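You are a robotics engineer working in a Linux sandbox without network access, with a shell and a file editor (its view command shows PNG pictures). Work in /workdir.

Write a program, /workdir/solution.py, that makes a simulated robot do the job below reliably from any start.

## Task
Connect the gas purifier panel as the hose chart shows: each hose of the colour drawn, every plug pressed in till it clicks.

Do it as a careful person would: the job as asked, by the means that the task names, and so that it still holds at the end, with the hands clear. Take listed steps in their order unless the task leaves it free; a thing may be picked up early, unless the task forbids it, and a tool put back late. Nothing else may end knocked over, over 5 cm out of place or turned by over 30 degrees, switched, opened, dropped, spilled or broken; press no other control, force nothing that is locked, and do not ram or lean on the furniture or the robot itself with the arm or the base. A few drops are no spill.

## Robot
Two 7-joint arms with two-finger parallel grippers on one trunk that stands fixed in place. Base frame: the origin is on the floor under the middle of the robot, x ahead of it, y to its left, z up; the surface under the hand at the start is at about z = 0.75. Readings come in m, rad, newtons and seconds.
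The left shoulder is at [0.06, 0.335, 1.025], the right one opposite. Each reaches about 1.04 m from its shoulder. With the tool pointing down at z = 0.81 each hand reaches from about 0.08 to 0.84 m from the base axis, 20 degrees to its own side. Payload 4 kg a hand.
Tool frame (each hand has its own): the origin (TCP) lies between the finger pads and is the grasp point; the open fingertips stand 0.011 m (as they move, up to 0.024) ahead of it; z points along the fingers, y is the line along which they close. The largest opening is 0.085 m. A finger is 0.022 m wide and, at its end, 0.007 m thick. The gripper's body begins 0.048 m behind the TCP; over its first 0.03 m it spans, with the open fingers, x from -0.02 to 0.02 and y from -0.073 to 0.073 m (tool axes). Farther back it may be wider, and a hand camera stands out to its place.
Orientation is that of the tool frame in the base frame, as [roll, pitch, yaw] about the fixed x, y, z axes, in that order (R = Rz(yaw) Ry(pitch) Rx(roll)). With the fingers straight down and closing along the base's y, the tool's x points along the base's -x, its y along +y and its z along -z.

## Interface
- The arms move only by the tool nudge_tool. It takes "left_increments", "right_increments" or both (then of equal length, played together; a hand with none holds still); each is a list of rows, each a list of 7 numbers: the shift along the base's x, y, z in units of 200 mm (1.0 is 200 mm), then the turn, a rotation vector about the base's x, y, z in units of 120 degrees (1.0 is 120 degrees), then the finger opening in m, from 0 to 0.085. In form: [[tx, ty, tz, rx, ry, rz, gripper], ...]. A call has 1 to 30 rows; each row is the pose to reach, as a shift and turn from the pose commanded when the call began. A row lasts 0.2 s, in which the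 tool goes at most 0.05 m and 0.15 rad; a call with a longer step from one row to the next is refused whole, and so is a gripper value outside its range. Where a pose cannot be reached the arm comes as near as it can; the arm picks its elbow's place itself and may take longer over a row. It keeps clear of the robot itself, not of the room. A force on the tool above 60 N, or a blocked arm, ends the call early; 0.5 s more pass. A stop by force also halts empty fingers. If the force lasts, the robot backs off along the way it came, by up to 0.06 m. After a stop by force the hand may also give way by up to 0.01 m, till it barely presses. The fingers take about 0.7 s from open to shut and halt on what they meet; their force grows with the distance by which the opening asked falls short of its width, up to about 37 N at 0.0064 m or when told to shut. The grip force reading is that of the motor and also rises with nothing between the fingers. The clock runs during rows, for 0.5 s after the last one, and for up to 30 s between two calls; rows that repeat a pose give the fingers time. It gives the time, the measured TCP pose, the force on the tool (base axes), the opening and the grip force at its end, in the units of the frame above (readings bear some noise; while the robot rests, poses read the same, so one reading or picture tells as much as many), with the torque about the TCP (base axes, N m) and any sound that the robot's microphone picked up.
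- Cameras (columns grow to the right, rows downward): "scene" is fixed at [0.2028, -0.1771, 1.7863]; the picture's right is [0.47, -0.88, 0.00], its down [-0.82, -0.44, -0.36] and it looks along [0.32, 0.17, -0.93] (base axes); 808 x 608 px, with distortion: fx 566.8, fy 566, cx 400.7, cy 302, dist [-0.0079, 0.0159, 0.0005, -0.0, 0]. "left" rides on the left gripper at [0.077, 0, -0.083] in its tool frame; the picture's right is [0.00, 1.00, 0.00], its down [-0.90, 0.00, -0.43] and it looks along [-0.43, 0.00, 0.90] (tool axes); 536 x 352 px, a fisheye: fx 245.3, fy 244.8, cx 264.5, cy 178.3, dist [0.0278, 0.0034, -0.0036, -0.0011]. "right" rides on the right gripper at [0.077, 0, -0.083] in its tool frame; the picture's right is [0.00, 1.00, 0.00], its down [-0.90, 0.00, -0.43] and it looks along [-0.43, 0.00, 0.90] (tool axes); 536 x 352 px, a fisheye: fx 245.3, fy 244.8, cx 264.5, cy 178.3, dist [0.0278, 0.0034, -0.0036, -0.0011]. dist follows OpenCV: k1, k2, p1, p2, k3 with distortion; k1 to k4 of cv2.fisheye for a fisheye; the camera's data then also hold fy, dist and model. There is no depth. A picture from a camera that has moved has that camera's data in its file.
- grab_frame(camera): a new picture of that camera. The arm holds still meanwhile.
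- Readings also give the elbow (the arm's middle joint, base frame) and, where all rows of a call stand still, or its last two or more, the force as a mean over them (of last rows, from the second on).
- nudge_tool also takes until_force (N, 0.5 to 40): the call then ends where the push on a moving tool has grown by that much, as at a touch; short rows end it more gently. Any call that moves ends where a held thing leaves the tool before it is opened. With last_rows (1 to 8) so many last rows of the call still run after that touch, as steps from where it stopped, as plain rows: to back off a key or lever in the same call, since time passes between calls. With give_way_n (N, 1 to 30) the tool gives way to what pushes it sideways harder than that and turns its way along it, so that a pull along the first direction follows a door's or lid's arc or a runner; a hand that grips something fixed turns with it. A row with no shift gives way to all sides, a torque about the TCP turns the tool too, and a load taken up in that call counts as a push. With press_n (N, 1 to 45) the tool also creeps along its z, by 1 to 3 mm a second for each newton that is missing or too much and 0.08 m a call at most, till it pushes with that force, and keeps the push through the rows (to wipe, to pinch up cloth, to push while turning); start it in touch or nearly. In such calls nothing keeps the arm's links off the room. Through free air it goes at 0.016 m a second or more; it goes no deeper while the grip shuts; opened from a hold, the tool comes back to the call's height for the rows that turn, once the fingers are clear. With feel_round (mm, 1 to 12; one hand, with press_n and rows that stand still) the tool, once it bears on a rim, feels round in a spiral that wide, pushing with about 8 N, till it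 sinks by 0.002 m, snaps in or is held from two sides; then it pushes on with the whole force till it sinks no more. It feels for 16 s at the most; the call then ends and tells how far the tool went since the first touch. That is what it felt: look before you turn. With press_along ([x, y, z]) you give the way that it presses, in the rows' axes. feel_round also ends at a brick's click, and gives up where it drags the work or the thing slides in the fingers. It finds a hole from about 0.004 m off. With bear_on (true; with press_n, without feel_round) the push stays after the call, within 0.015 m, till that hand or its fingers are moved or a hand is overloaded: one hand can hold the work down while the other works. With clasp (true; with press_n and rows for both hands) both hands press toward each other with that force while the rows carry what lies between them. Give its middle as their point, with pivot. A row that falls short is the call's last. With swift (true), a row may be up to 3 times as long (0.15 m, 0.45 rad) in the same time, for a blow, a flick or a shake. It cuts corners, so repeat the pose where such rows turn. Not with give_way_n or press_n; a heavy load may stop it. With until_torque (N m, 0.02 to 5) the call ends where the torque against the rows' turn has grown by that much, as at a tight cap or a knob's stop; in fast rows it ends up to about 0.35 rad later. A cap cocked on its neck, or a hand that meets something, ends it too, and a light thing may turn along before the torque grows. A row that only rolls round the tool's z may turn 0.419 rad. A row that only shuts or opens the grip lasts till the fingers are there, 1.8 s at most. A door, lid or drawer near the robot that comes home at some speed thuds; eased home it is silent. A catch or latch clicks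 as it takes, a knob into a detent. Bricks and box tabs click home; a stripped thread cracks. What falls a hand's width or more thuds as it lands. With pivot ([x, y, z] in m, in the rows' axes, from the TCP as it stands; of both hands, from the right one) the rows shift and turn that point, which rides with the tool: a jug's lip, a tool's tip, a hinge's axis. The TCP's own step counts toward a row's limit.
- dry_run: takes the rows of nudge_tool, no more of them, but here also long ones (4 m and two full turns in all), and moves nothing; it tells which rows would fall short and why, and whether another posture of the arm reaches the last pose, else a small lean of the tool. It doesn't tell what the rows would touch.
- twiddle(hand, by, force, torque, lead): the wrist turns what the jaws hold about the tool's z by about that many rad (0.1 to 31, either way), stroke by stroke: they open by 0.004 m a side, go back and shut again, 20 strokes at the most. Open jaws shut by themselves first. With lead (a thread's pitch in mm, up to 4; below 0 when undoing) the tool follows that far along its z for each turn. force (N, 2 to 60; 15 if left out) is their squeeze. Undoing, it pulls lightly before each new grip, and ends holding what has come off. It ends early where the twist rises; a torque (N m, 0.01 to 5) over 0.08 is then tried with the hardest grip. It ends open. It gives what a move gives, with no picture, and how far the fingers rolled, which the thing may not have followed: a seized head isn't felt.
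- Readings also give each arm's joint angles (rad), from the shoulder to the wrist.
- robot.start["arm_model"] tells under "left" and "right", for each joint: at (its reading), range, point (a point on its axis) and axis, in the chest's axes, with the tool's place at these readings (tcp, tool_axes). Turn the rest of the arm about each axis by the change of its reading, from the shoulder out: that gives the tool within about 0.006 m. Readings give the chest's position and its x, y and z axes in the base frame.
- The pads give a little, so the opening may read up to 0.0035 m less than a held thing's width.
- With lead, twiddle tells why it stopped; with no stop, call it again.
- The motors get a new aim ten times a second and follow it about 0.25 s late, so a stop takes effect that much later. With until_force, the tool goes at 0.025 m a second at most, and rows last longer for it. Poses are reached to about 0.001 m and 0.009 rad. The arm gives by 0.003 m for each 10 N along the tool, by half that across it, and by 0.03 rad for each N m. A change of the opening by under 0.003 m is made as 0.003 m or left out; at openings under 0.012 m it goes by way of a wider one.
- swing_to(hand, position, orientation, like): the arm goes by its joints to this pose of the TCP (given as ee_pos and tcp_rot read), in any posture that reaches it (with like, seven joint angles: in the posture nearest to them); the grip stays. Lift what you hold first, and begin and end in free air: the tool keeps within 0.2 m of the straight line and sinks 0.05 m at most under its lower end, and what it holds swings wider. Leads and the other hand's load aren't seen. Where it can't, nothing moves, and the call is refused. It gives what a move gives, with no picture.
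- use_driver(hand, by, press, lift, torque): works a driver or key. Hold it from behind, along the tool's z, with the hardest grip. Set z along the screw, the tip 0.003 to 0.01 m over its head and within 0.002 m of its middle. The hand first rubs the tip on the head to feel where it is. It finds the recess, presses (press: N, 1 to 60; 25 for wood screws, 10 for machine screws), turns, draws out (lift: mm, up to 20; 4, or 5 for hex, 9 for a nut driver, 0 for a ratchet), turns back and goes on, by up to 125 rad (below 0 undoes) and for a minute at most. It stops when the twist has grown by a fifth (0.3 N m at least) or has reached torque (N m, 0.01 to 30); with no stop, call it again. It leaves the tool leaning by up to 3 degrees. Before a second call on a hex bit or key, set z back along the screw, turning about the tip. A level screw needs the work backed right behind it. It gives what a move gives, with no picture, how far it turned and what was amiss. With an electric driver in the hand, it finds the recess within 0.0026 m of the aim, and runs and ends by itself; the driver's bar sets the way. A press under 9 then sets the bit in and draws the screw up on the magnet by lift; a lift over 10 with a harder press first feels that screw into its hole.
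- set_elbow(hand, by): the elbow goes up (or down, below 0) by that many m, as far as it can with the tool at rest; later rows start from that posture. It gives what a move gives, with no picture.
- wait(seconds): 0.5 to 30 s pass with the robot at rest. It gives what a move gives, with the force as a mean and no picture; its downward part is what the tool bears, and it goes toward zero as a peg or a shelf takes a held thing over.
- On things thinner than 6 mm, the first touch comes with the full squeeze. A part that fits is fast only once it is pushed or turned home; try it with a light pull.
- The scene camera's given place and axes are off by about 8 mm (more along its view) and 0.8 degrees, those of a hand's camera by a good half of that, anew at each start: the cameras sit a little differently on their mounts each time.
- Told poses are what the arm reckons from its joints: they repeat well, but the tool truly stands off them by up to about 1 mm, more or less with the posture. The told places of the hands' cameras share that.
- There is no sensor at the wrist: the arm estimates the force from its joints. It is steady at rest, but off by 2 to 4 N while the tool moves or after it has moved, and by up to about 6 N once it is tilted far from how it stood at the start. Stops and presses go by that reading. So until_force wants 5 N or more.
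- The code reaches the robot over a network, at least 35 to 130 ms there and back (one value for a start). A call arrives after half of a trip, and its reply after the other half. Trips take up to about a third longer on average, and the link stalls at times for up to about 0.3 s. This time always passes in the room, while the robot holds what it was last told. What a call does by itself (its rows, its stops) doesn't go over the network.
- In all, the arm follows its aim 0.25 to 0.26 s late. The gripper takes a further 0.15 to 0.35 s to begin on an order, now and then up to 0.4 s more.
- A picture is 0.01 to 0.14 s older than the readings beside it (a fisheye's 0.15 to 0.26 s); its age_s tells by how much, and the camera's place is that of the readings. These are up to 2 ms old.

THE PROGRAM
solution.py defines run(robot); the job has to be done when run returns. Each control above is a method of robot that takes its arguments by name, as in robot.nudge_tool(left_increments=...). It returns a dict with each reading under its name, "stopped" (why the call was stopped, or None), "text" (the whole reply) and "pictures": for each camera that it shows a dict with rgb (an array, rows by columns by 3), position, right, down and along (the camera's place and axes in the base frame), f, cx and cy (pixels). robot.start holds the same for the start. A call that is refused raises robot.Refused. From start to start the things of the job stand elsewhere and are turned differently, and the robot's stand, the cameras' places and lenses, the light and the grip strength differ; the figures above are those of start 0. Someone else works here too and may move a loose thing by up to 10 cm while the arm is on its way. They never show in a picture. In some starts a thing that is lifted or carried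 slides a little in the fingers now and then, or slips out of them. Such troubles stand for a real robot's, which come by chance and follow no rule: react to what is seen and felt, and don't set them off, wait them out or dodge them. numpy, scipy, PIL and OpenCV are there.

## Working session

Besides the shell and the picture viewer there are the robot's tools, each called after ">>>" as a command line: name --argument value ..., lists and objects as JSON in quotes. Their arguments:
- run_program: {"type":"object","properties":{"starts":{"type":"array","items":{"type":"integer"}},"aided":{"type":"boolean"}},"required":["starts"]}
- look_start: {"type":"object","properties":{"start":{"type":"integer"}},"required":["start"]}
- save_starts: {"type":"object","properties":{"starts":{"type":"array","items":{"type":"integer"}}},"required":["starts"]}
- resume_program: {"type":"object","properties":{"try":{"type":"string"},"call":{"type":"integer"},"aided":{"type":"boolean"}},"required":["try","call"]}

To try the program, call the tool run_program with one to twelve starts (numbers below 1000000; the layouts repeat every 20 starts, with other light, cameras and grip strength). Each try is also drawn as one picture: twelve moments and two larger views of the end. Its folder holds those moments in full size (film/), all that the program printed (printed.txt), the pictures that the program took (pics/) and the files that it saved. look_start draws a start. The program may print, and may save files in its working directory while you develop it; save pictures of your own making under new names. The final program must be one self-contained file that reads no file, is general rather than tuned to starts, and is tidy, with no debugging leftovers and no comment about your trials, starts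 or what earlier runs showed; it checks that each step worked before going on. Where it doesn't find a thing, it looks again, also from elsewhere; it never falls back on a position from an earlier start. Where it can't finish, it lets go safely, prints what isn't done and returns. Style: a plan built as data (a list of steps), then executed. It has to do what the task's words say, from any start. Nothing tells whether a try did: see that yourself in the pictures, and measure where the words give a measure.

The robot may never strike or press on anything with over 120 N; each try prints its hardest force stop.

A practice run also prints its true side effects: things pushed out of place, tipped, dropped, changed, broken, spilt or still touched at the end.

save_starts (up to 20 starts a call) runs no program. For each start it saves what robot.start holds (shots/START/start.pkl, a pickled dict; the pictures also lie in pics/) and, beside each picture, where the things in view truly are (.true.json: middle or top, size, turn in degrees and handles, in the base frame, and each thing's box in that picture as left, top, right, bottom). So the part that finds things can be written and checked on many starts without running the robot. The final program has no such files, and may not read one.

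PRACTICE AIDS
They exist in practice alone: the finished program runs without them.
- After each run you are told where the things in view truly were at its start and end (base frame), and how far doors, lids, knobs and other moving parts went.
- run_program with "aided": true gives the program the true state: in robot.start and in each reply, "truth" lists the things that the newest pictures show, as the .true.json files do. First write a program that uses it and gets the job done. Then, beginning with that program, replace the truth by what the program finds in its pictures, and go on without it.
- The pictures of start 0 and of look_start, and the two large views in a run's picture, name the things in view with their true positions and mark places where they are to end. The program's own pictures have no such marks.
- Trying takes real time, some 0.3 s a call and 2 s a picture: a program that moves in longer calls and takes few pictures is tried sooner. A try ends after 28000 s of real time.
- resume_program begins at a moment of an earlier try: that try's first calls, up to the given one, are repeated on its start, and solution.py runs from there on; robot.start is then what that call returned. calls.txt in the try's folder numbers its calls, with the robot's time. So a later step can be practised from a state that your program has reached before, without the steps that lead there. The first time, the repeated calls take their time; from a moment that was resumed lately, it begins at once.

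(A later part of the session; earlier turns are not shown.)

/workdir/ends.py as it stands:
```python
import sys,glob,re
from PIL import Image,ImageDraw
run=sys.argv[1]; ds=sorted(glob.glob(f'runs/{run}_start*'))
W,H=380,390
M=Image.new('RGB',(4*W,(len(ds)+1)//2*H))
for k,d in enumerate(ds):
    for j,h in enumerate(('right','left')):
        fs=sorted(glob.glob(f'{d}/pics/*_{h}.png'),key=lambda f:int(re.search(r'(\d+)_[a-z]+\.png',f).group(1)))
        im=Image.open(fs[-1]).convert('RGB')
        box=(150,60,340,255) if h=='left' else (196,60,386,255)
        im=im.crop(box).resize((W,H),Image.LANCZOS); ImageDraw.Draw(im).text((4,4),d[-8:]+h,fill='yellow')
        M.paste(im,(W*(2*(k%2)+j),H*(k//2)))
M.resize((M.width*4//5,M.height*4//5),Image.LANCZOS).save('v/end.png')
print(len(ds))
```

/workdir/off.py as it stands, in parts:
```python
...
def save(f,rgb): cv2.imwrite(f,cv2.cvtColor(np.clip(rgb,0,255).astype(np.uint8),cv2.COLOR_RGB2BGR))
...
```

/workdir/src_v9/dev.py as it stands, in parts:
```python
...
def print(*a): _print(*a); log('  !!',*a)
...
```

View /workdir/v/end.png

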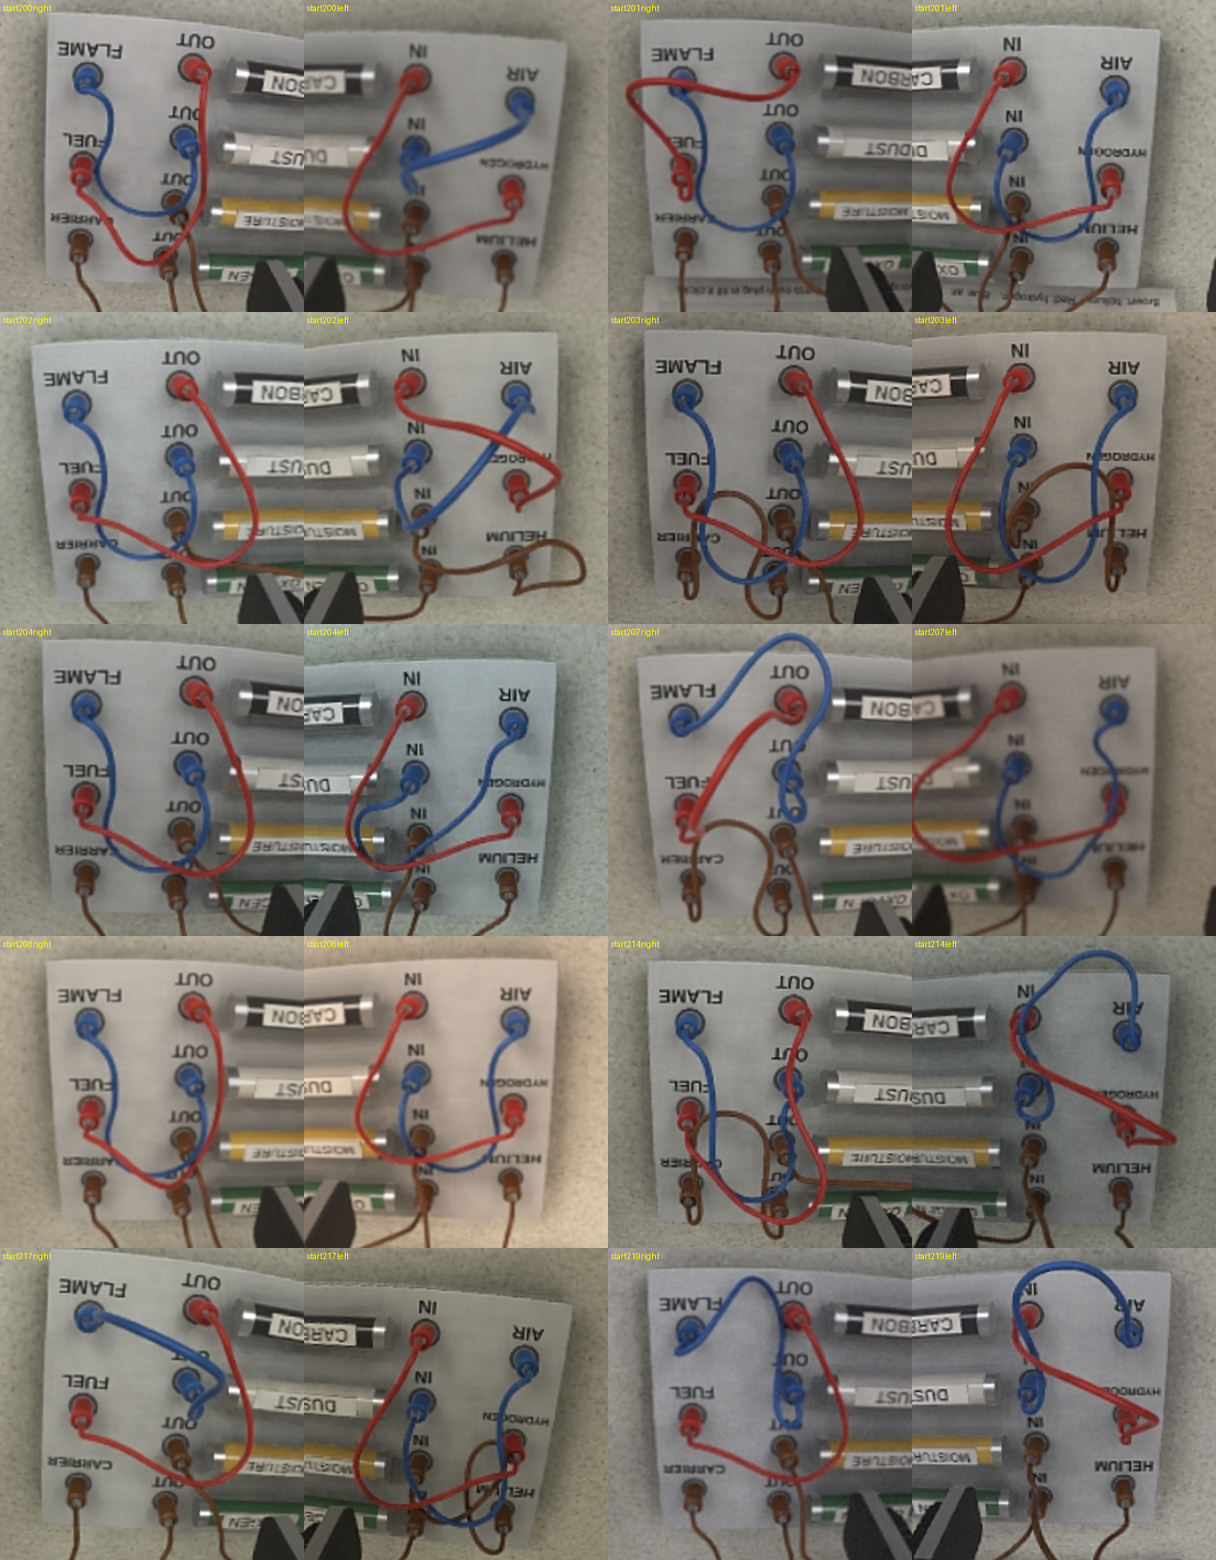

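>>> run_program --starts '[205,206,209,210,211,212,213,215,216,218]'

```text
start 205: the program ran to its end; ended at 3192 s after 1858 calls; force stops 0; side effects: none; picture: runs/052_start205/film.png
truly, at the start (base frame, m): brown gas hose middle [0.464, 0.126, 0.753]; brown hose plug middle [0.386, 0.162, 0.757], turned -101.0 degrees; brown hose plug middle [0.378, 0.123, 0.757], turned -102.0 degrees; brown gas hose middle [0.64, -0.291, 0.753]; brown hose plug middle [0.563, -0.253, 0.757], turned -102.0 degrees; brown hose plug middle [0.554, -0.293, 0.757], turned -103.0 degrees; brown gas hose middle [0.789, -0.285, 0.753]; brown hose plug middle [0.705, -0.267, 0.757], turned -89.0 degrees; brown hose plug middle [0.706, -0.307, 0.757], turned -89.0 degrees; red gas hose middle [0.656, 0.286, 0.753]; red hose plug middle [0.598, 0.349, 0.757], turned -124.0 degrees; red hose plug middle [0.576, 0.315, 0.757], turned -124.0 degrees; red gas hose middle [0.768, -0.206, 0.753]; red hose plug middle [0.685, -0.188, 0.757], turned -88.0 degrees; red hose plug middle [0.686, -0.228, 0.757], turned -88.0 degrees; blue gas hose middle [0.771, 0.286, 0.753]
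truly, at the end (base frame, m): brown gas hose middle [0.662, 0.11, 0.849]; brown hose plug middle [0.651, 0.169, 0.801], turned 150.0 degrees; brown hose plug middle [0.604, 0.101, 0.801], turned -79.0 degrees; brown gas hose middle [0.631, 0.012, 0.868]; brown hose plug middle [0.589, -0.054, 0.801], turned 104.0 degrees; brown hose plug middle [0.656, 0.096, 0.801], turned 172.0 degrees; brown gas hose middle [0.633, -0.096, 0.878]; brown hose plug middle [0.622, -0.13, 0.801], turned -123.0 degrees; brown hose plug middle [0.641, -0.059, 0.801], turned -141.0 degrees; red gas hose middle [0.531, 0.161, 0.873]; red hose plug middle [0.5, 0.111, 0.801], turned -37.0 degrees; red hose plug middle [0.585, 0.175, 0.801], turned 140.0 degrees; red gas hose middle [0.537, -0.054, 0.835]; red hose plug middle [0.485, -0.045, 0.802], turned -105.0 degrees; red hose plug middle [0.556, -0.124, 0.801], turned 41.0 degrees; blue gas hose middle [0.544, -0.094, 0.838]
e hand
OXYGEN OUT to CARRIER: the brown plug gave way to the hand
OXYGEN IN to MOISTURE OUT: the brown plug gave way to the hand
OXYGEN IN to MOISTURE OUT: the brown plug gave way to the hand
OXYGEN IN to MOISTURE OUT: the brown plug gave way to the hand
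AIR to DUST IN: a plug slipped out of the fingers
AIR to DUST IN: the blue plug gave way to the hand
AIR to DUST IN: the blue plug gave way to the hand
AIR to DUST IN: the blue plug gave way to the hand
AIR to DUST IN: the blue plug gave way to the hand
AIR to DUST IN: the blue plug gave way to the hand
AIR to DUST IN: the blue plug gave way to the hand
AIR to DUST IN: the blue plug gave way to the hand
AIR to DUST IN: the blue plug gave way to the hand
AIR to DUST IN: the blue plug gave way to the hand
AIR to DUST IN: the blue plug gave way to the hand
AIR to DUST IN: the blue plug gave way to the hand
DUST OUT to FLAME: the blue plug gave way to the hand
DUST OUT to FLAME: the blue plug gave way to the hand
DUST OUT to FLAME: the blue plug gave way to the hand
DUST OUT to FLAME: the blue plug gave way to the hand
DUST OUT to FLAME: the blue plug gave way to the hand
DUST OUT to FLAME: the blue plug gave way to the hand
DUST OUT to FLAME: the blue plug gave way to the hand
DUST OUT to FLAME: the blue plug gave way to the hand
DUST OUT to FLAME: the blue plug gave way to the hand
DUST OUT to FLAME: the blue plug gave way to the hand
DUST OUT to FLAME: the blue plug is no longer where it was
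DUST OUT to FLAME: the blue plug gave way to the hand
DUST OUT to FLAME: the blue plug gave way to the hand
DUST OUT to FLAME: the blue plug hangs aslant
DUST OUT to FLAME: the blue plug gave way to the hand
DUST OUT to FLAME: the blue plug gave way to the hand
DUST OUT to FLAME: the blue plug gave way to the hand
DUST OUT to FLAME: the blue plug gave way to the hand
DUST OUT to FLAME: the blue plug gave way to the hand
DUST OUT to FLAME: the blue plug gave way to the hand
HYDROGEN to CARBON IN: the red plug gave way to the hand
DUST OUT to FLAME: the blue plug is no longer where it was
DUST OUT to FLAME: a plug slipped out of the fingers
DUST OUT to FLAME: the blue plug is no longer where it was
DUST OUT to FLAME: the blue plug gave way to the hand
DUST OUT to FLAME: the blue plug gave way to the hand
DUST OUT to FLAME: the blue plug gave way to the hand
DUST OUT to FLAME: the blue plug gave way to the hand
DUST OUT to FLAME: a plug slipped out of the fingers
DUST OUT to FLAME: the blue plug has shifted in the fingers

start 206: the program ran to its end; ended at 1063 s after 557 calls; force stops 0; side effects: none; picture: runs/052_start206/film.png
truly, at the start (base frame, m): brown gas hose middle [0.471, 0.266, 0.753]; brown hose plug middle [0.39, 0.238, 0.757], turned -59.0 degrees; brown hose plug middle [0.412, 0.204, 0.757], turned -58.0 degrees; brown gas hose middle [0.487, -0.267, 0.753]; brown hose plug middle [0.402, -0.263, 0.757], turned -79.0 degrees; brown hose plug middle [0.409, -0.303, 0.757], turned -79.0 degrees; brown gas hose middle [0.769, -0.331, 0.753]; brown hose plug middle [0.684, -0.322, 0.757], turned -82.0 degrees; brown hose plug middle [0.689, -0.362, 0.757], turned -83.0 degrees; red gas hose middle [0.477, 0.311, 0.755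]; red hose plug middle [0.39, 0.323, 0.757], turned -85.0 degrees; red hose plug middle [0.4, 0.278, 0.758], turned -81.0 degrees; red gas hose middle [0.772, -0.254, 0.753]; red hose plug middle [0.688, -0.237, 0.757], turned -88.0 degrees; red hose plug middle [0.69, -0.277, 0.757], turned -88.0 degrees; blue gas hose middle [0.733, 0.247, 0.753]
truly, at the end (base frame, m): brown gas hose middle [0.589, -0.015, 0.869]; brown hose plug middle [0.567, -0.101, 0.801], turned 12.0 degrees; brown hose plug middle [0.628, 0.052, 0.801], turned 74.0 degrees; brown gas hose middle [0.639, 0.078, 0.84]; brown hose plug middle [0.62, 0.125, 0.801], turned -147.0 degrees; brown hose plug middle [0.576, 0.055, 0.801], turned -24.0 degrees; brown gas hose middle [0.653, -0.132, 0.836]; brown hose plug middle [0.619, -0.104, 0.801], turned -107.0 degrees; brown hose plug middle [0.603, -0.175, 0.801], turned 14.0 degrees; red gas hose middle [0.535, 0.061, 0.837]; red hose plug middle [0.554, 0.128, 0.801], turned 122.0 degrees; red hose plug middle [0.471, 0.061, 0.801], turned -78.0 degrees; red gas hose middle [0.527, -0.103, 0.846]; red hose plug middle [0.463, -0.095, 0.801], turned -108.0 degrees; red hose plug middle [0.537, -0.171, 0.801], turned 46.0 degrees; blue gas hose middle [0.542, 0.093, 0.83]
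OXYGEN IN to MOISTURE OUT: the brown plug gave way to the hand
OXYGEN IN to MOISTURE OUT: the brown plug gave way to the hand
OXYGEN IN to MOISTURE OUT: the brown plug gave way to the hand
DUST OUT to FLAME: the hose is caught

start 209: the program ran to its end; ended at 1104 s after 595 calls; force stops 0; side effects: none; picture: runs/052_start209/film.png
truly, at the start (base frame, m): brown gas hose middle [0.549, 0.317, 0.753]; brown hose plug middle [0.477, 0.345, 0.757], turned -112.0 degrees; brown hose plug middle [0.462, 0.308, 0.757], turned -112.0 degrees; brown gas hose middle [0.494, -0.117, 0.753]; brown hose plug middle [0.426, -0.065, 0.757], turned -114.0 degrees; brown hose plug middle [0.41, -0.101, 0.757], turned -114.0 degrees; brown gas hose middle [0.795, -0.219, 0.753]; brown hose plug middle [0.72, -0.179, 0.757], turned -104.0 degrees; brown hose plug middle [0.71, -0.218, 0.757], turned -104.0 degrees; red gas hose middle [0.588, 0.426, 0.753]; red hose plug middle [0.503, 0.438, 0.757], turned -84.0 degrees; red hose plug middle [0.507, 0.398, 0.757], turned -85.0 degrees; red gas hose middle [0.808, -0.119, 0.753]; red hose plug middle [0.728, -0.089, 0.757], turned -97.0 degrees; red hose plug middle [0.723, -0.129, 0.757], turned -97.0 degrees; blue gas hose middle [0.827, 0.39, 0.753]
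truly, at the end (base frame, m): brown gas hose middle [0.693, 0.219, 0.847]; brown hose plug middle [0.682, 0.272, 0.801], turned 169.0 degrees; brown hose plug middle [0.642, 0.2, 0.801], turned -60.0 degrees; brown gas hose middle [0.653, 0.128, 0.866]; brown hose plug middle [0.641, 0.045, 0.801], turned -3.0 degrees; brown hose plug middle [0.694, 0.2, 0.801], turned 174.0 degrees; brown gas hose middle [0.652, 0.007, 0.844]; brown hose plug middle [0.681, -0.028, 0.801], turned -2.0 degrees; brown hose plug middle [0.693, 0.044, 0.801], turned -150.0 degrees; red gas hose middle [0.563, 0.255, 0.859]; red hose plug middle [0.537, 0.201, 0.801], turned -31.0 degrees; red hose plug middle [0.616, 0.272, 0.801], turned -114.0 degrees; red gas hose middle [0.601, 0.037, 0.848]; red hose plug middle [0.537, 0.045, 0.801], turned -103.0 degrees; red hose plug middle [0.615, -0.028, 0.801], turned 58.0 degrees; blue gas hose middle [0.608, 0.234, 0.843]
OXYGEN IN to MOISTURE OUT: the brown plug hangs aslant
HYDROGEN to CARBON IN: the red plug gave way to the hand
HYDROGEN to CARBON IN: the red plug gave way to the hand
HYDROGEN to CARBON IN: the red plug gave way to the hand

start 210: the program ran to its end; ended at 893 s after 483 calls; force stops 0; side effects: none; picture: runs/052_start210/film.png
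truly, at the start (base frame, m): brown gas hose middle [0.66, 0.265, 0.753]; brown hose plug middle [0.577, 0.29, 0.757], turned -85.0 degrees; brown hose plug middle [0.58, 0.25, 0.757], turned -86.0 degrees; brown gas hose middle [0.477, -0.243, 0.754]; brown hose plug middle [0.39, -0.225, 0.757], turned -72.0 degrees; brown hose plug middle [0.403, -0.263, 0.757], turned -72.0 degrees; brown gas hose middle [0.772, -0.303, 0.753]; brown hose plug middle [0.69, -0.277, 0.757], turned -94.0 degrees; brown hose plug middle [0.687, -0.316, 0.757], turned -95.0 degrees; red gas hose middle [0.461, 0.319, 0.753]; red hose plug middle [0.385, 0.358, 0.757], turned -104.0 degrees; red hose plug middle [0.376, 0.319, 0.757], turned -104.0 degrees; red gas hose middle [0.745, -0.221, 0.753]; red hose plug middle [0.663, -0.198, 0.757], turned -92.0 degrees; red hose plug middle [0.661, -0.238, 0.757], turned -92.0 degrees; blue gas hose middle [0.771, 0.308, 0.753]
truly, at the end (base frame, m): brown gas hose middle [0.619, 0.016, 0.843]; brown hose plug middle [0.606, 0.108, 0.801], turned 168.0 degrees; brown hose plug middle [0.57, -0.052, 0.801], turned -48.0 degrees; brown gas hose middle [0.613, 0.133, 0.839]; brown hose plug middle [0.587, 0.178, 0.801], turned -170.0 degrees; brown hose plug middle [0.555, 0.103, 0.801], turned -7.0 degrees; brown gas hose middle [0.582, -0.09, 0.843]; brown hose plug middle [0.616, -0.12, 0.801], turned 3.0 degrees; brown hose plug middle [0.621, -0.047, 0.801], turned -141.0 degrees; red gas hose middle [0.514, 0.103, 0.844]; red hose plug middle [0.522, 0.172, 0.801], turned 130.0 degrees; red hose plug middle [0.451, 0.093, 0.801], turned -72.0 degrees; red gas hose middle [0.531, -0.061, 0.844]; red hose plug middle [0.466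, -0.063, 0.801], turned -99.0 degrees; red hose plug middle [0.551, -0.127, 0.801], turned 64.0 degrees; blue gas hose middle [0.516, 0.129, 0.842]

start 211: the program ran to its end; ended at 1109 s after 596 calls; force stops 0; side effects: none; picture: runs/052_start211/film.png
truly, at the start (base frame, m): brown gas hose middle [0.488, 0.136, 0.753]; brown hose plug middle [0.403, 0.127, 0.757], turned -70.0 degrees; brown hose plug middle [0.416, 0.089, 0.757], turned -71.0 degrees; brown gas hose middle [0.542, -0.381, 0.753]; brown hose plug middle [0.462, -0.349, 0.757], turned -98.0 degrees; brown hose plug middle [0.457, -0.389, 0.757], turned -99.0 degrees; brown gas hose middle [0.878, -0.399, 0.753]; brown hose plug middle [0.802, -0.359, 0.757], turned -104.0 degrees; brown hose plug middle [0.792, -0.398, 0.757], turned -104.0 degrees; red gas hose middle [0.558, 0.266, 0.753]; red hose plug middle [0.471, 0.277, 0.757], turned -77.0 degrees; red hose plug middle [0.48, 0.238, 0.757], turned -78.0 degrees; red gas hose middle [0.784, -0.329, 0.753]; red hose plug middle [0.701, -0.328, 0.757], turned -83.0 degrees; red hose plug middle [0.706, -0.368, 0.757], turned -84.0 degrees; blue gas hose middle [0.86, 0.198, 0.753]
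truly, at the end (base frame, m): brown gas hose middle [0.681, 0.031, 0.875]; brown hose plug middle [0.636, -0.002, 0.801], turned -34.0 degrees; brown hose plug middle [0.68, 0.067, 0.801], turned 77.0 degrees; brown gas hose middle [0.645, -0.077, 0.868]; brown hose plug middle [0.627, -0.158, 0.801], turned -4.0 degrees; brown hose plug middle [0.688, -0.005, 0.801], turned 167.0 degrees; brown gas hose middle [0.713, -0.192, 0.836]; brown hose plug middle [0.679, -0.161, 0.801], turned -109.0 degrees; brown hose plug middle [0.663, -0.232, 0.801], turned 21.0 degrees; red gas hose middle [0.599, 0.024, 0.866]; red hose plug middle [0.532, 0.004, 0.801], turned -47.0 degrees; red hose plug middle [0.615, 0.071, 0.801], turned 31.0 degrees; red gas hose middle [0.586, -0.16, 0.853]; red hose plug middle [0.523, -0.152, 0.801], turned -84.0 degrees; red hose plug middle [0.597, -0.228, 0.801], turned 32.0 degrees; blue gas hose middle [0.601, 0.02, 0.84]
OXYGEN IN to MOISTURE OUT: the brown plug gave way to the hand
HELIUM to MOISTURE IN: the brown plug gave way to the hand
HELIUM to MOISTURE IN: the brown plug gave way to the hand
HELIUM to MOISTURE IN: the brown plug gave way to the hand
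HYDROGEN to CARBON IN: the red plug gave way to the hand
HYDROGEN to CARBON IN: the red plug gave way to the hand

start 212: the program ran to its end; ended at 1050 s after 532 calls; force stops 0; side effects: none; picture: runs/052_start212/film.png
truly, at the start (base frame, m): brown gas hose middle [0.494, 0.186, 0.753]; brown hose plug middle [0.429, 0.242, 0.757], turned -118.0 degrees; brown hose plug middle [0.411, 0.207, 0.758], turned -118.0 degrees; brown gas hose middle [0.457, -0.243, 0.753]; brown hose plug middle [0.372, -0.245, 0.757], turned -75.0 degrees; brown hose plug middle [0.382, -0.284, 0.757], turned -75.0 degrees; brown gas hose middle [0.842, -0.287, 0.753]; brown hose plug middle [0.764, -0.256, 0.757], turned -98.0 degrees; brown hose plug middle [0.759, -0.295, 0.757], turned -98.0 degrees; red gas hose middle [0.649, 0.315, 0.753]; red hose plug middle [0.583, 0.347, 0.757], turned -107.0 degrees; red hose plug middle [0.571, 0.309, 0.757], turned -107.0 degrees; red gas hose middle [0.747, -0.244, 0.753]; red hose plug middle [0.673, -0.202, 0.757], turned -106.0 degrees; red hose plug middle [0.662, -0.241, 0.757], turned -106.0 degrees; blue gas hose middle [0.777, 0.301, 0.753]
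truly, at the end (base frame, m): brown gas hose middle [0.636, 0.007, 0.859]; brown hose plug middle [0.637, 0.093, 0.801], turned -121.0 degrees; brown hose plug middle [0.581, -0.061, 0.801], turned -42.0 degrees; brown gas hose middle [0.647, 0.12, 0.84]; brown hose plug middle [0.627, 0.166, 0.801], turned -145.0 degrees; brown hose plug middle [0.585, 0.095, 0.801], turned -20.0 degrees; brown gas hose middle [0.666, -0.087, 0.833]; brown hose plug middle [0.633, -0.063, 0.801], turned -110.0 degrees; brown hose plug middle [0.619, -0.134, 0.801], turned 32.0 degrees; red gas hose middle [0.494, 0.157, 0.859]; red hose plug middle [0.481, 0.098, 0.801], turned -26.0 degrees; red hose plug middle [0.561, 0.168, 0.801], turned 175.0 degrees; red gas hose middle [0.54, -0.064, 0.845]; red hose plug middle [0.477, -0.058, 0.801], turned -106.0 degrees; red hose plug middle [0.553, -0.132, 0.801], turned 57.0 degrees; blue gas hose middle [0.556, 0.134, 0.849]
HYDROGEN to CARBON IN: the red plug gave way to the hand

start 213: the program ran to its end; ended at 1024 s after 573 calls; force stops 0; side effects: none; picture: runs/052_start213/film.png
truly, at the start (base frame, m): brown gas hose middle [0.526, 0.18, 0.753]; brown hose plug middle [0.455, 0.223, 0.757], turned -112.0 degrees; brown hose plug middle [0.44, 0.186, 0.757], turned -112.0 degrees; brown gas hose middle [0.503, -0.222, 0.753]; brown hose plug middle [0.416, -0.22, 0.757], turned -68.0 degrees; brown hose plug middle [0.431, -0.257, 0.757], turned -68.0 degrees; brown gas hose middle [0.877, -0.304, 0.753]; brown hose plug middle [0.791, -0.308, 0.757], turned -74.0 degrees; brown hose plug middle [0.802, -0.347, 0.757], turned -74.0 degrees; red gas hose middle [0.608, 0.267, 0.753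]; red hose plug middle [0.529, 0.297, 0.757], turned -97.0 degrees; red hose plug middle [0.523, 0.258, 0.757], turned -98.0 degrees; red gas hose middle [0.794, -0.256, 0.753]; red hose plug middle [0.707, -0.248, 0.757], turned -76.0 degrees; red hose plug middle [0.717, -0.286, 0.757], turned -76.0 degrees; blue gas hose middle [0.774, 0.288, 0.753]
truly, at the end (base frame, m): brown gas hose middle [0.688, -0.038, 0.851]; brown hose plug middle [0.688, 0.052, 0.801], turned -176.0 degrees; brown hose plug middle [0.624, -0.1, 0.801], turned -38.0 degrees; brown gas hose middle [0.698, 0.075, 0.838]; brown hose plug middle [0.681, 0.125, 0.801], turned -174.0 degrees; brown hose plug middle [0.636, 0.056, 0.801], turned -20.0 degrees; brown gas hose middle [0.708, -0.132, 0.83]; brown hose plug middle [0.676, -0.104, 0.801], turned -110.0 degrees; brown hose plug middle [0.659, -0.174, 0.801], turned 25.0 degrees; red gas hose middle [0.562, 0.115, 0.872]; red hose plug middle [0.532, 0.063, 0.801], turned -36.0 degrees; red hose plug middle [0.615, 0.129, 0.801], turned 143.0 degrees; red gas hose middle [0.588, -0.116, 0.847]; red hose plug middle [0.521, -0.092, 0.801], turned -114.0 degrees; red hose plug middle [0.593, -0.17, 0.801], turned 45.0 degrees; blue gas hose middle [0.559, 0.1, 0.881]
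AIR to DUST IN: the blue plug gave way to the hand
DUST OUT to FLAME: the blue plug gave way to the hand
DUST OUT to FLAME: the blue plug gave way to the hand
CARBON OUT to FUEL: the red plug gave way to the hand
HYDROGEN to CARBON IN: the red plug gave way to the hand
HYDROGEN to CARBON IN: the red plug gave way to the hand

start 215: the program ran to its end; ended at 1078 s after 565 calls; force stops 0; side effects: none; picture: runs/052_start215/film.png
truly, at the start (base frame, m): brown gas hose middle [0.62, 0.264, 0.753]; brown hose plug middle [0.551, 0.28, 0.757], turned -76.0 degrees; brown hose plug middle [0.561, 0.241, 0.757], turned -76.0 degrees; brown gas hose middle [0.457, -0.227, 0.753]; brown hose plug middle [0.375, -0.202, 0.757], turned -94.0 degrees; brown hose plug middle [0.372, -0.242, 0.757], turned -94.0 degrees; brown gas hose middle [0.773, -0.279, 0.753]; brown hose plug middle [0.688, -0.273, 0.757], turned -80.0 degrees; brown hose plug middle [0.695, -0.313, 0.757], turned -80.0 degrees; red gas hose middle [0.452, 0.281, 0.753]; red hose plug middle [0.386, 0.335, 0.757], turned -116.0 degrees; red hose plug middle [0.369, 0.299, 0.757], turned -116.0 degrees; red gas hose middle [0.74, -0.216, 0.753]; red hose plug middle [0.658, -0.19, 0.757], turned -93.0 degrees; red hose plug middle [0.656, -0.238, 0.757], turned -89.0 degrees; blue gas hose middle [0.739, 0.278, 0.753]
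truly, at the end (base frame, m): brown gas hose middle [0.604, 0.004, 0.846]; brown hose plug middle [0.601, 0.1, 0.801], turned 142.0 degrees; brown hose plug middle [0.555, -0.057, 0.801], turned -61.0 degrees; brown gas hose middle [0.61, 0.128, 0.841]; brown hose plug middle [0.586, 0.172, 0.801], turned -144.0 degrees; brown hose plug middle [0.549, 0.098, 0.801], turned -19.0 degrees; brown gas hose middle [0.643, -0.082, 0.832]; brown hose plug middle [0.608, -0.055, 0.801], turned -106.0 degrees; brown hose plug middle [0.599, -0.128, 0.801], turned 31.0 degrees; red gas hose middle [0.509, 0.101, 0.842]; red hose plug middle [0.52, 0.169, 0.801], turned 127.0 degrees; red hose plug middle [0.445, 0.094, 0.801], turned -73.0 degrees; red gas hose middle [0.52, -0.078, 0.844]; red hose plug middle [0.452, -0.062, 0.801], turned -157.0 degrees; red hose plug middle [0.533, -0.131, 0.801], turned 114.0 degrees; blue gas hose middle [0.527, -0.093, 0.848]
AIR to DUST IN: a plug slipped out of the fingers
DUST OUT to FLAME: the blue plug does not hang as it seemed to
DUST OUT to FLAME: the blue plug does not hang as it seemed to

start 216: the program ran to its end; ended at 1048 s after 559 calls; force stops 0; side effects: none; picture: runs/052_start216/film.png
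truly, at the start (base frame, m): brown gas hose middle [0.516, 0.205, 0.753]; brown hose plug middle [0.435, 0.231, 0.757], turned -94.0 degrees; brown hose plug middle [0.432, 0.191, 0.757], turned -94.0 degrees; brown gas hose middle [0.456, -0.292, 0.755]; brown hose plug middle [0.378, -0.261, 0.757], turned -64.0 degrees; brown hose plug middle [0.396, -0.297, 0.757], turned -64.0 degrees; brown gas hose middle [0.802, -0.349, 0.753]; brown hose plug middle [0.719, -0.329, 0.757], turned -90.0 degrees; brown hose plug middle [0.719, -0.369, 0.757], turned -91.0 degrees; red gas hose middle [0.662, 0.289, 0.753]; red hose plug middle [0.589, 0.311, 0.757], turned -91.0 degrees; red hose plug middle [0.589, 0.271, 0.757], turned -91.0 degrees; red gas hose middle [0.753, -0.19, 0.753]; red hose plug middle [0.696, -0.139, 0.757], turned -77.0 degrees; red hose plug middle [0.705, -0.178, 0.757], turned -77.0 degrees; blue gas hose middle [0.781, 0.256, 0.753]
truly, at the end (base frame, m): brown gas hose middle [0.592, -0.033, 0.84]; brown hose plug middle [0.582, 0.058, 0.801], turned 164.0 degrees; brown hose plug middle [0.541, -0.102, 0.801], turned -30.0 degrees; brown gas hose middle [0.527, 0.1, 0.836]; brown hose plug middle [0.564, 0.129, 0.801], turned 65.0 degrees; brown hose plug middle [0.53, 0.054, 0.801], turned 114.0 degrees; brown gas hose middle [0.631, -0.123, 0.837]; brown hose plug middle [0.593, -0.098, 0.801], turned -101.0 degrees; brown hose plug middle [0.587, -0.17, 0.801], turned 25.0 degrees; red gas hose middle [0.461, -0.17, 0.863]; red hose plug middle [0.521, -0.176, 0.801], turned 35.0 degrees; red hose plug middle [0.438, -0.11, 0.801], turned -102.0 degrees; red gas hose middle [0.474, 0.053, 0.863]; red hose plug middle [0.498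, 0.124, 0.801], turned -143.0 degrees; red hose plug middle [0.426, 0.046, 0.801], turned -109.0 degrees; blue gas hose middle [0.493, 0.079, 0.834]
HELIUM to MOISTURE IN: the brown plug gave way to the hand
AIR to DUST IN: a plug slipped out of the fingers
DUST OUT to FLAME: the blue plug gave way to the hand

start 218: the program ran to its end; ended at 1054 s after 562 calls; force stops 0; side effects: none; picture: runs/052_start218/film.png
truly, at the start (base frame, m): brown gas hose middle [0.449, 0.275, 0.755]; brown hose plug middle [0.363, 0.272, 0.757], turned -73.0 degrees; brown hose plug middle [0.375, 0.233, 0.757], turned -73.0 degrees; brown gas hose middle [0.508, -0.334, 0.753]; brown hose plug middle [0.45, -0.272, 0.757], turned -124.0 degrees; brown hose plug middle [0.427, -0.305, 0.757], turned -124.0 degrees; brown gas hose middle [0.778, -0.306, 0.753]; brown hose plug middle [0.698, -0.278, 0.757], turned -95.0 degrees; brown hose plug middle [0.694, -0.318, 0.757], turned -96.0 degrees; red gas hose middle [0.546, 0.289, 0.753]; red hose plug middle [0.465, 0.316, 0.757], turned -95.0 degrees; red hose plug middle [0.462, 0.276, 0.757], turned -95.0 degrees; red gas hose middle [0.798, -0.2, 0.753]; red hose plug middle [0.712, -0.178, 0.757], turned -76.0 degrees; red hose plug middle [0.722, -0.217, 0.757], turned -77.0 degrees; blue gas hose middle [0.735, 0.26, 0.753]
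truly, at the end (base frame, m): brown gas hose middle [0.57, 0.154, 0.85]; brown hose plug middle [0.583, 0.11, 0.801], turned -18.0 degrees; brown hose plug middle [0.623, 0.182, 0.801], turned 172.0 degrees; brown gas hose middle [0.6, 0.034, 0.87]; brown hose plug middle [0.583, -0.046, 0.801], turned 13.0 degrees; brown hose plug middle [0.635, 0.11, 0.801], turned 156.0 degrees; brown gas hose middle [0.59, -0.083, 0.841]; brown hose plug middle [0.623, -0.118, 0.801], turned -5.0 degrees; brown hose plug middle [0.635, -0.046, 0.801], turned -143.0 degrees; red gas hose middle [0.544, 0.118, 0.855]; red hose plug middle [0.558, 0.182, 0.801], turned 134.0 degrees; red hose plug middle [0.479, 0.11, 0.801], turned -76.0 degrees; red gas hose middle [0.547, -0.059, 0.852]; red hose plug middle [0.479, -0.046, 0.801], turned -104.0 degrees; red hose plug middle [0.557, -0.118, 0.801], turned 26.0 degrees; blue gas hose middle [0.548, 0.15, 0.846]
OXYGEN IN to MOISTURE OUT: the brown plug gave way to the hand
OXYGEN IN to MOISTURE OUT: the brown plug gave way to the hand
HELIUM to MOISTURE IN: the brown plug gave way to the hand
HELIUM to MOISTURE IN: the brown plug gave way to the hand
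DUST OUT to FLAME: the blue plug gave way to the hand
```

```bash
cd /workdir; python3 ends.py 052; cat runs/052_start205/printed.txt | uniq -c | cut -c1-120; grep -c "not done" runs/052_start*/printed.txt
```

```text
10
      3 OXYGEN OUT to CARRIER: the brown plug gave way to the hand
      3 OXYGEN IN to MOISTURE OUT: the brown plug gave way to the hand
      1 AIR to DUST IN: a plug slipped out of the fingers
     11 AIR to DUST IN: the blue plug gave way to the hand
     10 DUST OUT to FLAME: the blue plug gave way to the hand
      1 DUST OUT to FLAME: the blue plug is no longer where it was
      2 DUST OUT to FLAME: the blue plug gave way to the hand
      1 DUST OUT to FLAME: the blue plug hangs aslant
      6 DUST OUT to FLAME: the blue plug gave way to the hand
      1 HYDROGEN to CARBON IN: the red plug gave way to the hand
      1 DUST OUT to FLAME: the blue plug is no longer where it was
      1 DUST OUT to FLAME: a plug slipped out of the fingers
      1 DUST OUT to FLAME: the blue plug is no longer where it was
      4 DUST OUT to FLAME: the blue plug gave way to the hand
      1 DUST OUT to FLAME: a plug slipped out of the fingers
      1 DUST OUT to FLAME: the blue plug has shifted in the fingers
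runs/052_start205/printed.txt:0
runs/052_start206/printed.txt:0
runs/052_start209/printed.txt:0
runs/052_start210/printed.txt:0
runs/052_start211/printed.txt:0
runs/052_start212/printed.txt:0
runs/052_start213/printed.txt:0
runs/052_start215/printed.txt:0
runs/052_start216/printed.txt:0
runs/052_start218/printed.txt:0
```

View /workdir/v/end.png

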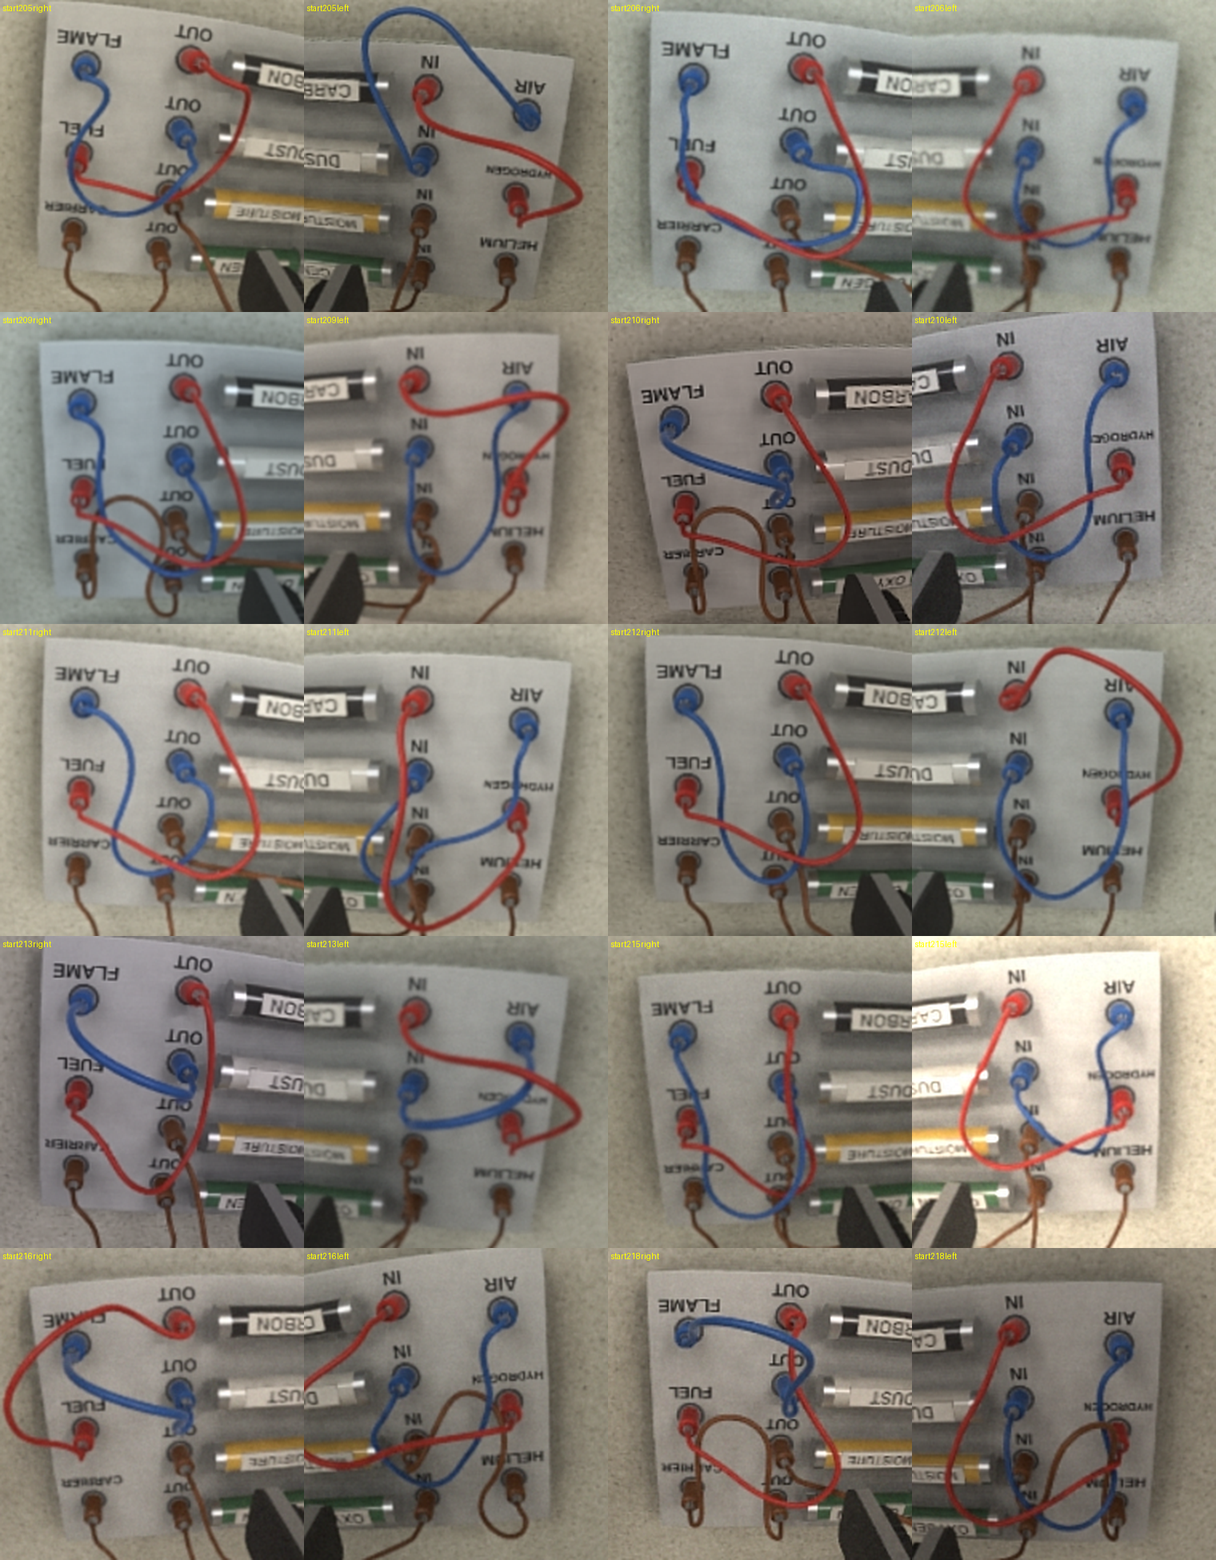

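```bash
cd /workdir && cat pv.py; cat cc.py; awk '{print $1,$2,$4}' runs/052_start205/calls.txt | sed -n 395,500p | tr '\n' ';'; ls runs/052_start205/pics | wc -l; cat runs/052_start205/pics/400_*.json 2>/dev/null | head -c 900
```

```text
from off import *
def pic(run,i):
    lg=LG.setdefault(run,None) or loadlog('runs/'+run); LG[run]=lg
    n,k,r=lg[i]; return r['pictures'][k['camera']]['rgb']
LG={}
if __name__=='__main__':
    ims=[]
    for a in sys.argv[2:]:
        run,idx=a.split(':')
        ims+=[np.clip(pic(run,int(i))*1.25,0,255) for i in idx.split(',')]
    tile(ims,int(sys.argv[1]))
import sys
L=[l.split() for l in open(f'runs/{sys.argv[1]}/calls.txt')]; t=0; o=[]
for l in L:
    d=float(l[1])-t; t=float(l[1]); k=l[3]
    o.append({'grab_frame':'.','wait':'w','set_elbow':'E','swing_to':'S'}.get(k) or f' {d:.1f} ')
    if int(l[0])%25==0: o.append(f'\n[{l[0]}]')
print(''.join(o).replace('  ',' '))
395 704.9 wait;396 704.9 grab_frame;397 705.0 grab_frame;398 709.0 nudge_tool;399 712.2 nudge_tool;400 716.8 wait;401 716.9 grab_frame;402 718.2 wait;403 718.3 grab_frame;404 718.3 grab_frame;405 721.7 nudge_tool;406 721.7 grab_frame;407 724.4 nudge_tool;408 725.8 nudge_tool;409 725.9 grab_frame;410 727.6 nudge_tool;411 727.6 grab_frame;412 727.7 grab_frame;413 729.1 nudge_tool;414 731.7 nudge_tool;415 735.0 nudge_tool;416 739.6 wait;417 739.6 grab_frame;418 740.9 wait;419 741.0 grab_frame;420 741.0 grab_frame;421 745.1 nudge_tool;422 748.3 nudge_tool;423 752.8 wait;424 752.9 grab_frame;425 754.1 wait;426 754.2 grab_frame;427 754.3 grab_frame;428 757.7 nudge_tool;429 757.8 grab_frame;430 760.6 nudge_tool;431 761.8 set_elbow;432 763.2 nudge_tool;433 763.2 grab_frame;434 765.1 nudge_tool;435 765.1 grab_frame;436 765.2 grab_frame;437 766.7 nudge_tool;438 769.2 nudge_tool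;439 772.6 nudge_tool;440 777.1 wait;441 777.2 grab_frame;442 778.5 wait;443 778.5 grab_frame;444 778.6 grab_frame;445 782.5 nudge_tool;446 785.7 nudge_tool;447 790.2 wait;448 790.3 grab_frame;449 791.6 wait;450 791.6 grab_frame;451 791.7 grab_frame;452 795.0 nudge_tool;453 795.1 grab_frame;454 798.4 nudge_tool;455 803.0 wait;456 803.0 grab_frame;457 804.3 wait;458 804.3 grab_frame;459 804.4 grab_frame;460 809.1 nudge_tool;461 812.7 set_elbow;462 814.0 nudge_tool;463 814.1 grab_frame;464 815.9 nudge_tool;465 815.9 grab_frame;466 816.0 grab_frame;467 817.7 nudge_tool;468 820.5 nudge_tool;469 825.4 nudge_tool;470 829.9 wait;471 830.0 grab_frame;472 831.3 wait;473 831.4 grab_frame;474 831.4 grab_frame;475 835.2 nudge_tool;476 838.2 nudge_tool;477 842.7 wait;478 842.8 grab_frame;479 844.0 wait;480 844.1 grab_frame;481 844.2 grab_frame;482 848.3 nudge_tool;483 848.3 grab_frame;484 853.9 nudge_tool;485 859.0 nudge_tool;486 863.6 wait;487 863.6 grab_frame;488 864.9 wait;489 865.0 grab_frame;490 865.0 grab_frame;491 868.7 nudge_tool;492 868.8 grab_frame;493 871.2 nudge_tool;494 872.6 nudge_tool;495 872.6 grab_frame;496 874.4 nudge_tool;497 874.4 grab_frame;498 874.5 grab_frame;499 875.9 nudge_tool;500 878.3 nudge_tool;1528
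{"position": [0.4387, 0.1172, 1.0516], "right": [0.9797, 0.1758, -0.0963], "down": [0.1881, -0.6396, 0.7454], "along": [0.0695, -0.7483, -0.6597], "f": 245.3, "cx": 264.5, "cy": 178.3, "fy": 244.8, "dist": [0.0278, 0.0034, -0.0036, -0.0011], "model": "fisheye", "age_s": 0.221}
```

```bash
cd /workdir && cat > betw2.py <<'E'
"""pairs of pictures taken by close_on in a clean run: consecutive pictures of both hands where the cameras are near"""
import sys,glob,json,re,numpy as np
from PIL import Image,ImageDraw
d='runs/'+sys.argv[1]
calls=[l.split() for l in open(d+'/calls.txt')]
grabs=[int(c[0]) for c in calls if c[3]=='grab_frame']
fs=sorted(glob.glob(d+'/pics/*.png'),key=lambda f:int(f.split('/')[-1].split('_')[0]))
print(len(grabs),len(fs),[f.split('/')[-1] for f in fs[:12]],grabs[:8])
E
python3 betw2.py 052_start205; ls runs/052_start205/pics | sort -n | tail -3; cat off.py | head -40
```

```text
761 764 ['000_scene.png', '000_left.png', '000_right.png', '006_left.png', '007_right.png', '009_left.png', '010_right.png', '013_left.png', '014_right.png', '016_left.png', '017_right.png', '020_left.png'] [4, 5, 7, 8, 10, 11, 13, 14]
1929_left.png
1930_right.json
1930_right.png
import pickle,glob,sys,os,time,importlib
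import numpy as np,cv2
np.set_printoptions(precision=4,suppress=True,linewidth=200)
G={}
for f in sorted(glob.glob('/workdir/src/[a-d]_*.py')): exec(compile(open(f).read(),f,'exec'),G)
globals().update({k:v for k,v in G.items() if not k.startswith('__')})
def loadlog(f):
    if os.path.isdir(f): f+='/log.pkl'
    o=[]
    with open(f,'rb') as h:
        while True:
            try: o.append(pickle.load(h))
            except (EOFError,pickle.UnpicklingError): return o
def save(f,rgb): cv2.imwrite(f,cv2.cvtColor(np.clip(rgb,0,255).astype(np.uint8),cv2.COLOR_RGB2BGR))
def survey(s):
    f=glob.glob(f'/workdir/runs/01[67]_start{s}')[0]; lg=loadlog(f)
    v0=[View(lg[0][2]['pictures'][h],h) for h in HANDS]
    vs=[View(r['pictures'][k['camera']],k['camera']) for n,k,r in lg if n=='grab_frame']
    c=f+'/cal.pkl'
    if not os.path.exists(c): pickle.dump(calibrate(vs,find_panel(v0,{})[0]),open(c,'wb'))
    panel,mount=pickle.load(open(c,'rb'))[:2]
    vs=[v.mounted(mount[v.hand]) for v in vs]
    for h in HANDS:
        w=white_of([v for v in vs if v.hand==h],panel)
        for v in vs:
            if v.hand==h: v.rgb=(v.rgb/w).astype(np.float32)
    return vs,panel
def tile(ims,cols,f='/workdir/v/m.png'):
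    ims=list(ims)
    while len(ims)%cols: ims.append(ims[0]*0)
    save(f,np.vstack([np.hstack(ims[i:i+cols]) for i in range(0,len(ims),cols)]))
SS=[0,1,2,3,4,5,7,8,9,10,11,12,13,14,15,16]

import json
def truth0(s):
    T={}
    for f in glob.glob(f'/workdir/shots/{s}/pics/*.true.json'):
        for t in json.load(open(f))['things']:
            if 'plug' in t['name']: T[tuple(t['centre'])]=t
    return list(T.values())
```

```bash
cd /workdir && cat > betw2.py <<'E'
"""pairs of pictures taken by close_on in a clean run: nudge, grab, nudge(short), grab, grab"""
import sys,glob,json,re,numpy as np
from PIL import Image,ImageDraw
def load(run):
    d='runs/'+run
    calls=[l.split() for l in open(d+'/calls.txt')]
    grabs=[int(c[0]) for c in calls if c[3]=='grab_frame']
    fs=sorted(glob.glob(d+'/pics/*.png'),key=lambda f:int(f.split('/')[-1].split('_')[0]))[3:]
    return calls,dict(zip(grabs,fs))
def pairs(run):
    calls,pic=load(run); k=[c[3] for c in calls]; out=[]
    for i in range(5,len(k)-3):
        if k[i-2:i+3]==['grab_frame','nudge_tool','grab_frame','grab_frame','nudge_tool'] and k[i-3]=='nudge_tool' and float(calls[i-1][1])-float(calls[i-2][1])<2.3:
            n=int(calls[i][0]); dt=float(calls[i+2][1])-float(calls[i+1][1])
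            out.append((n,pic[n-2],pic[n],pic[n+1],round(dt,1),k[i+3]))
    return out
if __name__=='__main__':
    P=pairs(sys.argv[1])
    if len(sys.argv)==2: print([(p[0],p[2].split('_')[-1][0],p[4],p[5][0]) for p in P])
    else:
        sel=[p for p in P if p[0] in map(int,sys.argv[2].split(','))]
        M=Image.new('RGB',(536*3,352*len(sel)))
        for r,p in enumerate(sel):
            for c,f in enumerate(p[1:4]):
                im=Image.open(f).convert('RGB'); ImageDraw.Draw(im).text((4,4),f'{p[0]} '+f.split('/')[-1],fill='yellow'); M.paste(im,(536*c,352*r))
        M.save('v/m.png')
E
python3 betw2.py 052_start205; python3 betw2.py 052_start205 411,435,465,497
```

```text
[(36, 'l', 1.4, 'n'), (49, 'l', 1.7, 'g'), (69, 'r', 1.2, 'n'), (82, 'r', 2.2, 'n'), (103, 'r', 1.5, 'g'), (150, 'l', 1.2, 'n'), (163, 'l', 1.8, 'g'), (181, 'r', 1.2, 'n'), (194, 'r', 1.4, 'n'), (213, 'r', 1.4, 'g'), (266, 'r', 2.4, 'g'), (284, 'l', 1.4, 'g'), (336, 'r', 1.6, 'g'), (358, 'l', 1.4, 'g'), (388, 'r', 1.6, 'n'), (411, 'r', 1.4, 'n'), (435, 'r', 1.5, 'n'), (465, 'r', 1.7, 'n'), (497, 'r', 1.4, 'n'), (520, 'r', 1.2, 'n'), (544, 'r', 1.1, 'n'), (568, 'r', 1.3, 'n'), (592, 'r', 1.4, 'n'), (617, 'l', 1.3, 'g'), (635, 'r', 1.2, 'n'), (650, 'r', 1.5, 'n'), (669, 'r', 1.6, 'g'), (742, 'r', 1.4, 'n'), (776, 'r', 1.6, 'n'), (810, 'r', 1.2, 'n'), (845, 'r', 1.2, 'n'), (906, 'r', 1.6, 'n'), (941, 'r', 1.4, 'n'), (982, 'r', 1.4, 'n'), (1017, 'r', 1.2, 'n'), (1052, 'r', 1.2, 'n'), (1091, 'r', 1.5, 'n'), (1127, 'r', 2.2, 'n'), (1207, 'r', 1.4, 'n'), (1250, 'r', 1.2, 'n'), (1286, 'r', 1.2, 'n'), (1322, 'r', 1.4, 'n'), (1358, 'r', 1.4, 'n'), (1394, 'r', 1.2, 'n'), (1418, 'l', 1.6, 'g'), (1436, 'r', 1.8, 'g'), (1483, 'r', 1.4, 'n'), (1514, 'l', 1.8, 'g'), (1614, 'r', 1.4, 'n'), (1650, 'r', 1.2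, 'n'), (1686, 'r', 1.3, 'n'), (1722, 'r', 1.4, 'n'), (1761, 'l', 1.6, 'n'), (1781, 'l', 1.6, 'g'), (1799, 'r', 1.6, 'g'), (1822, 'l', 1.8, 'g')]
```

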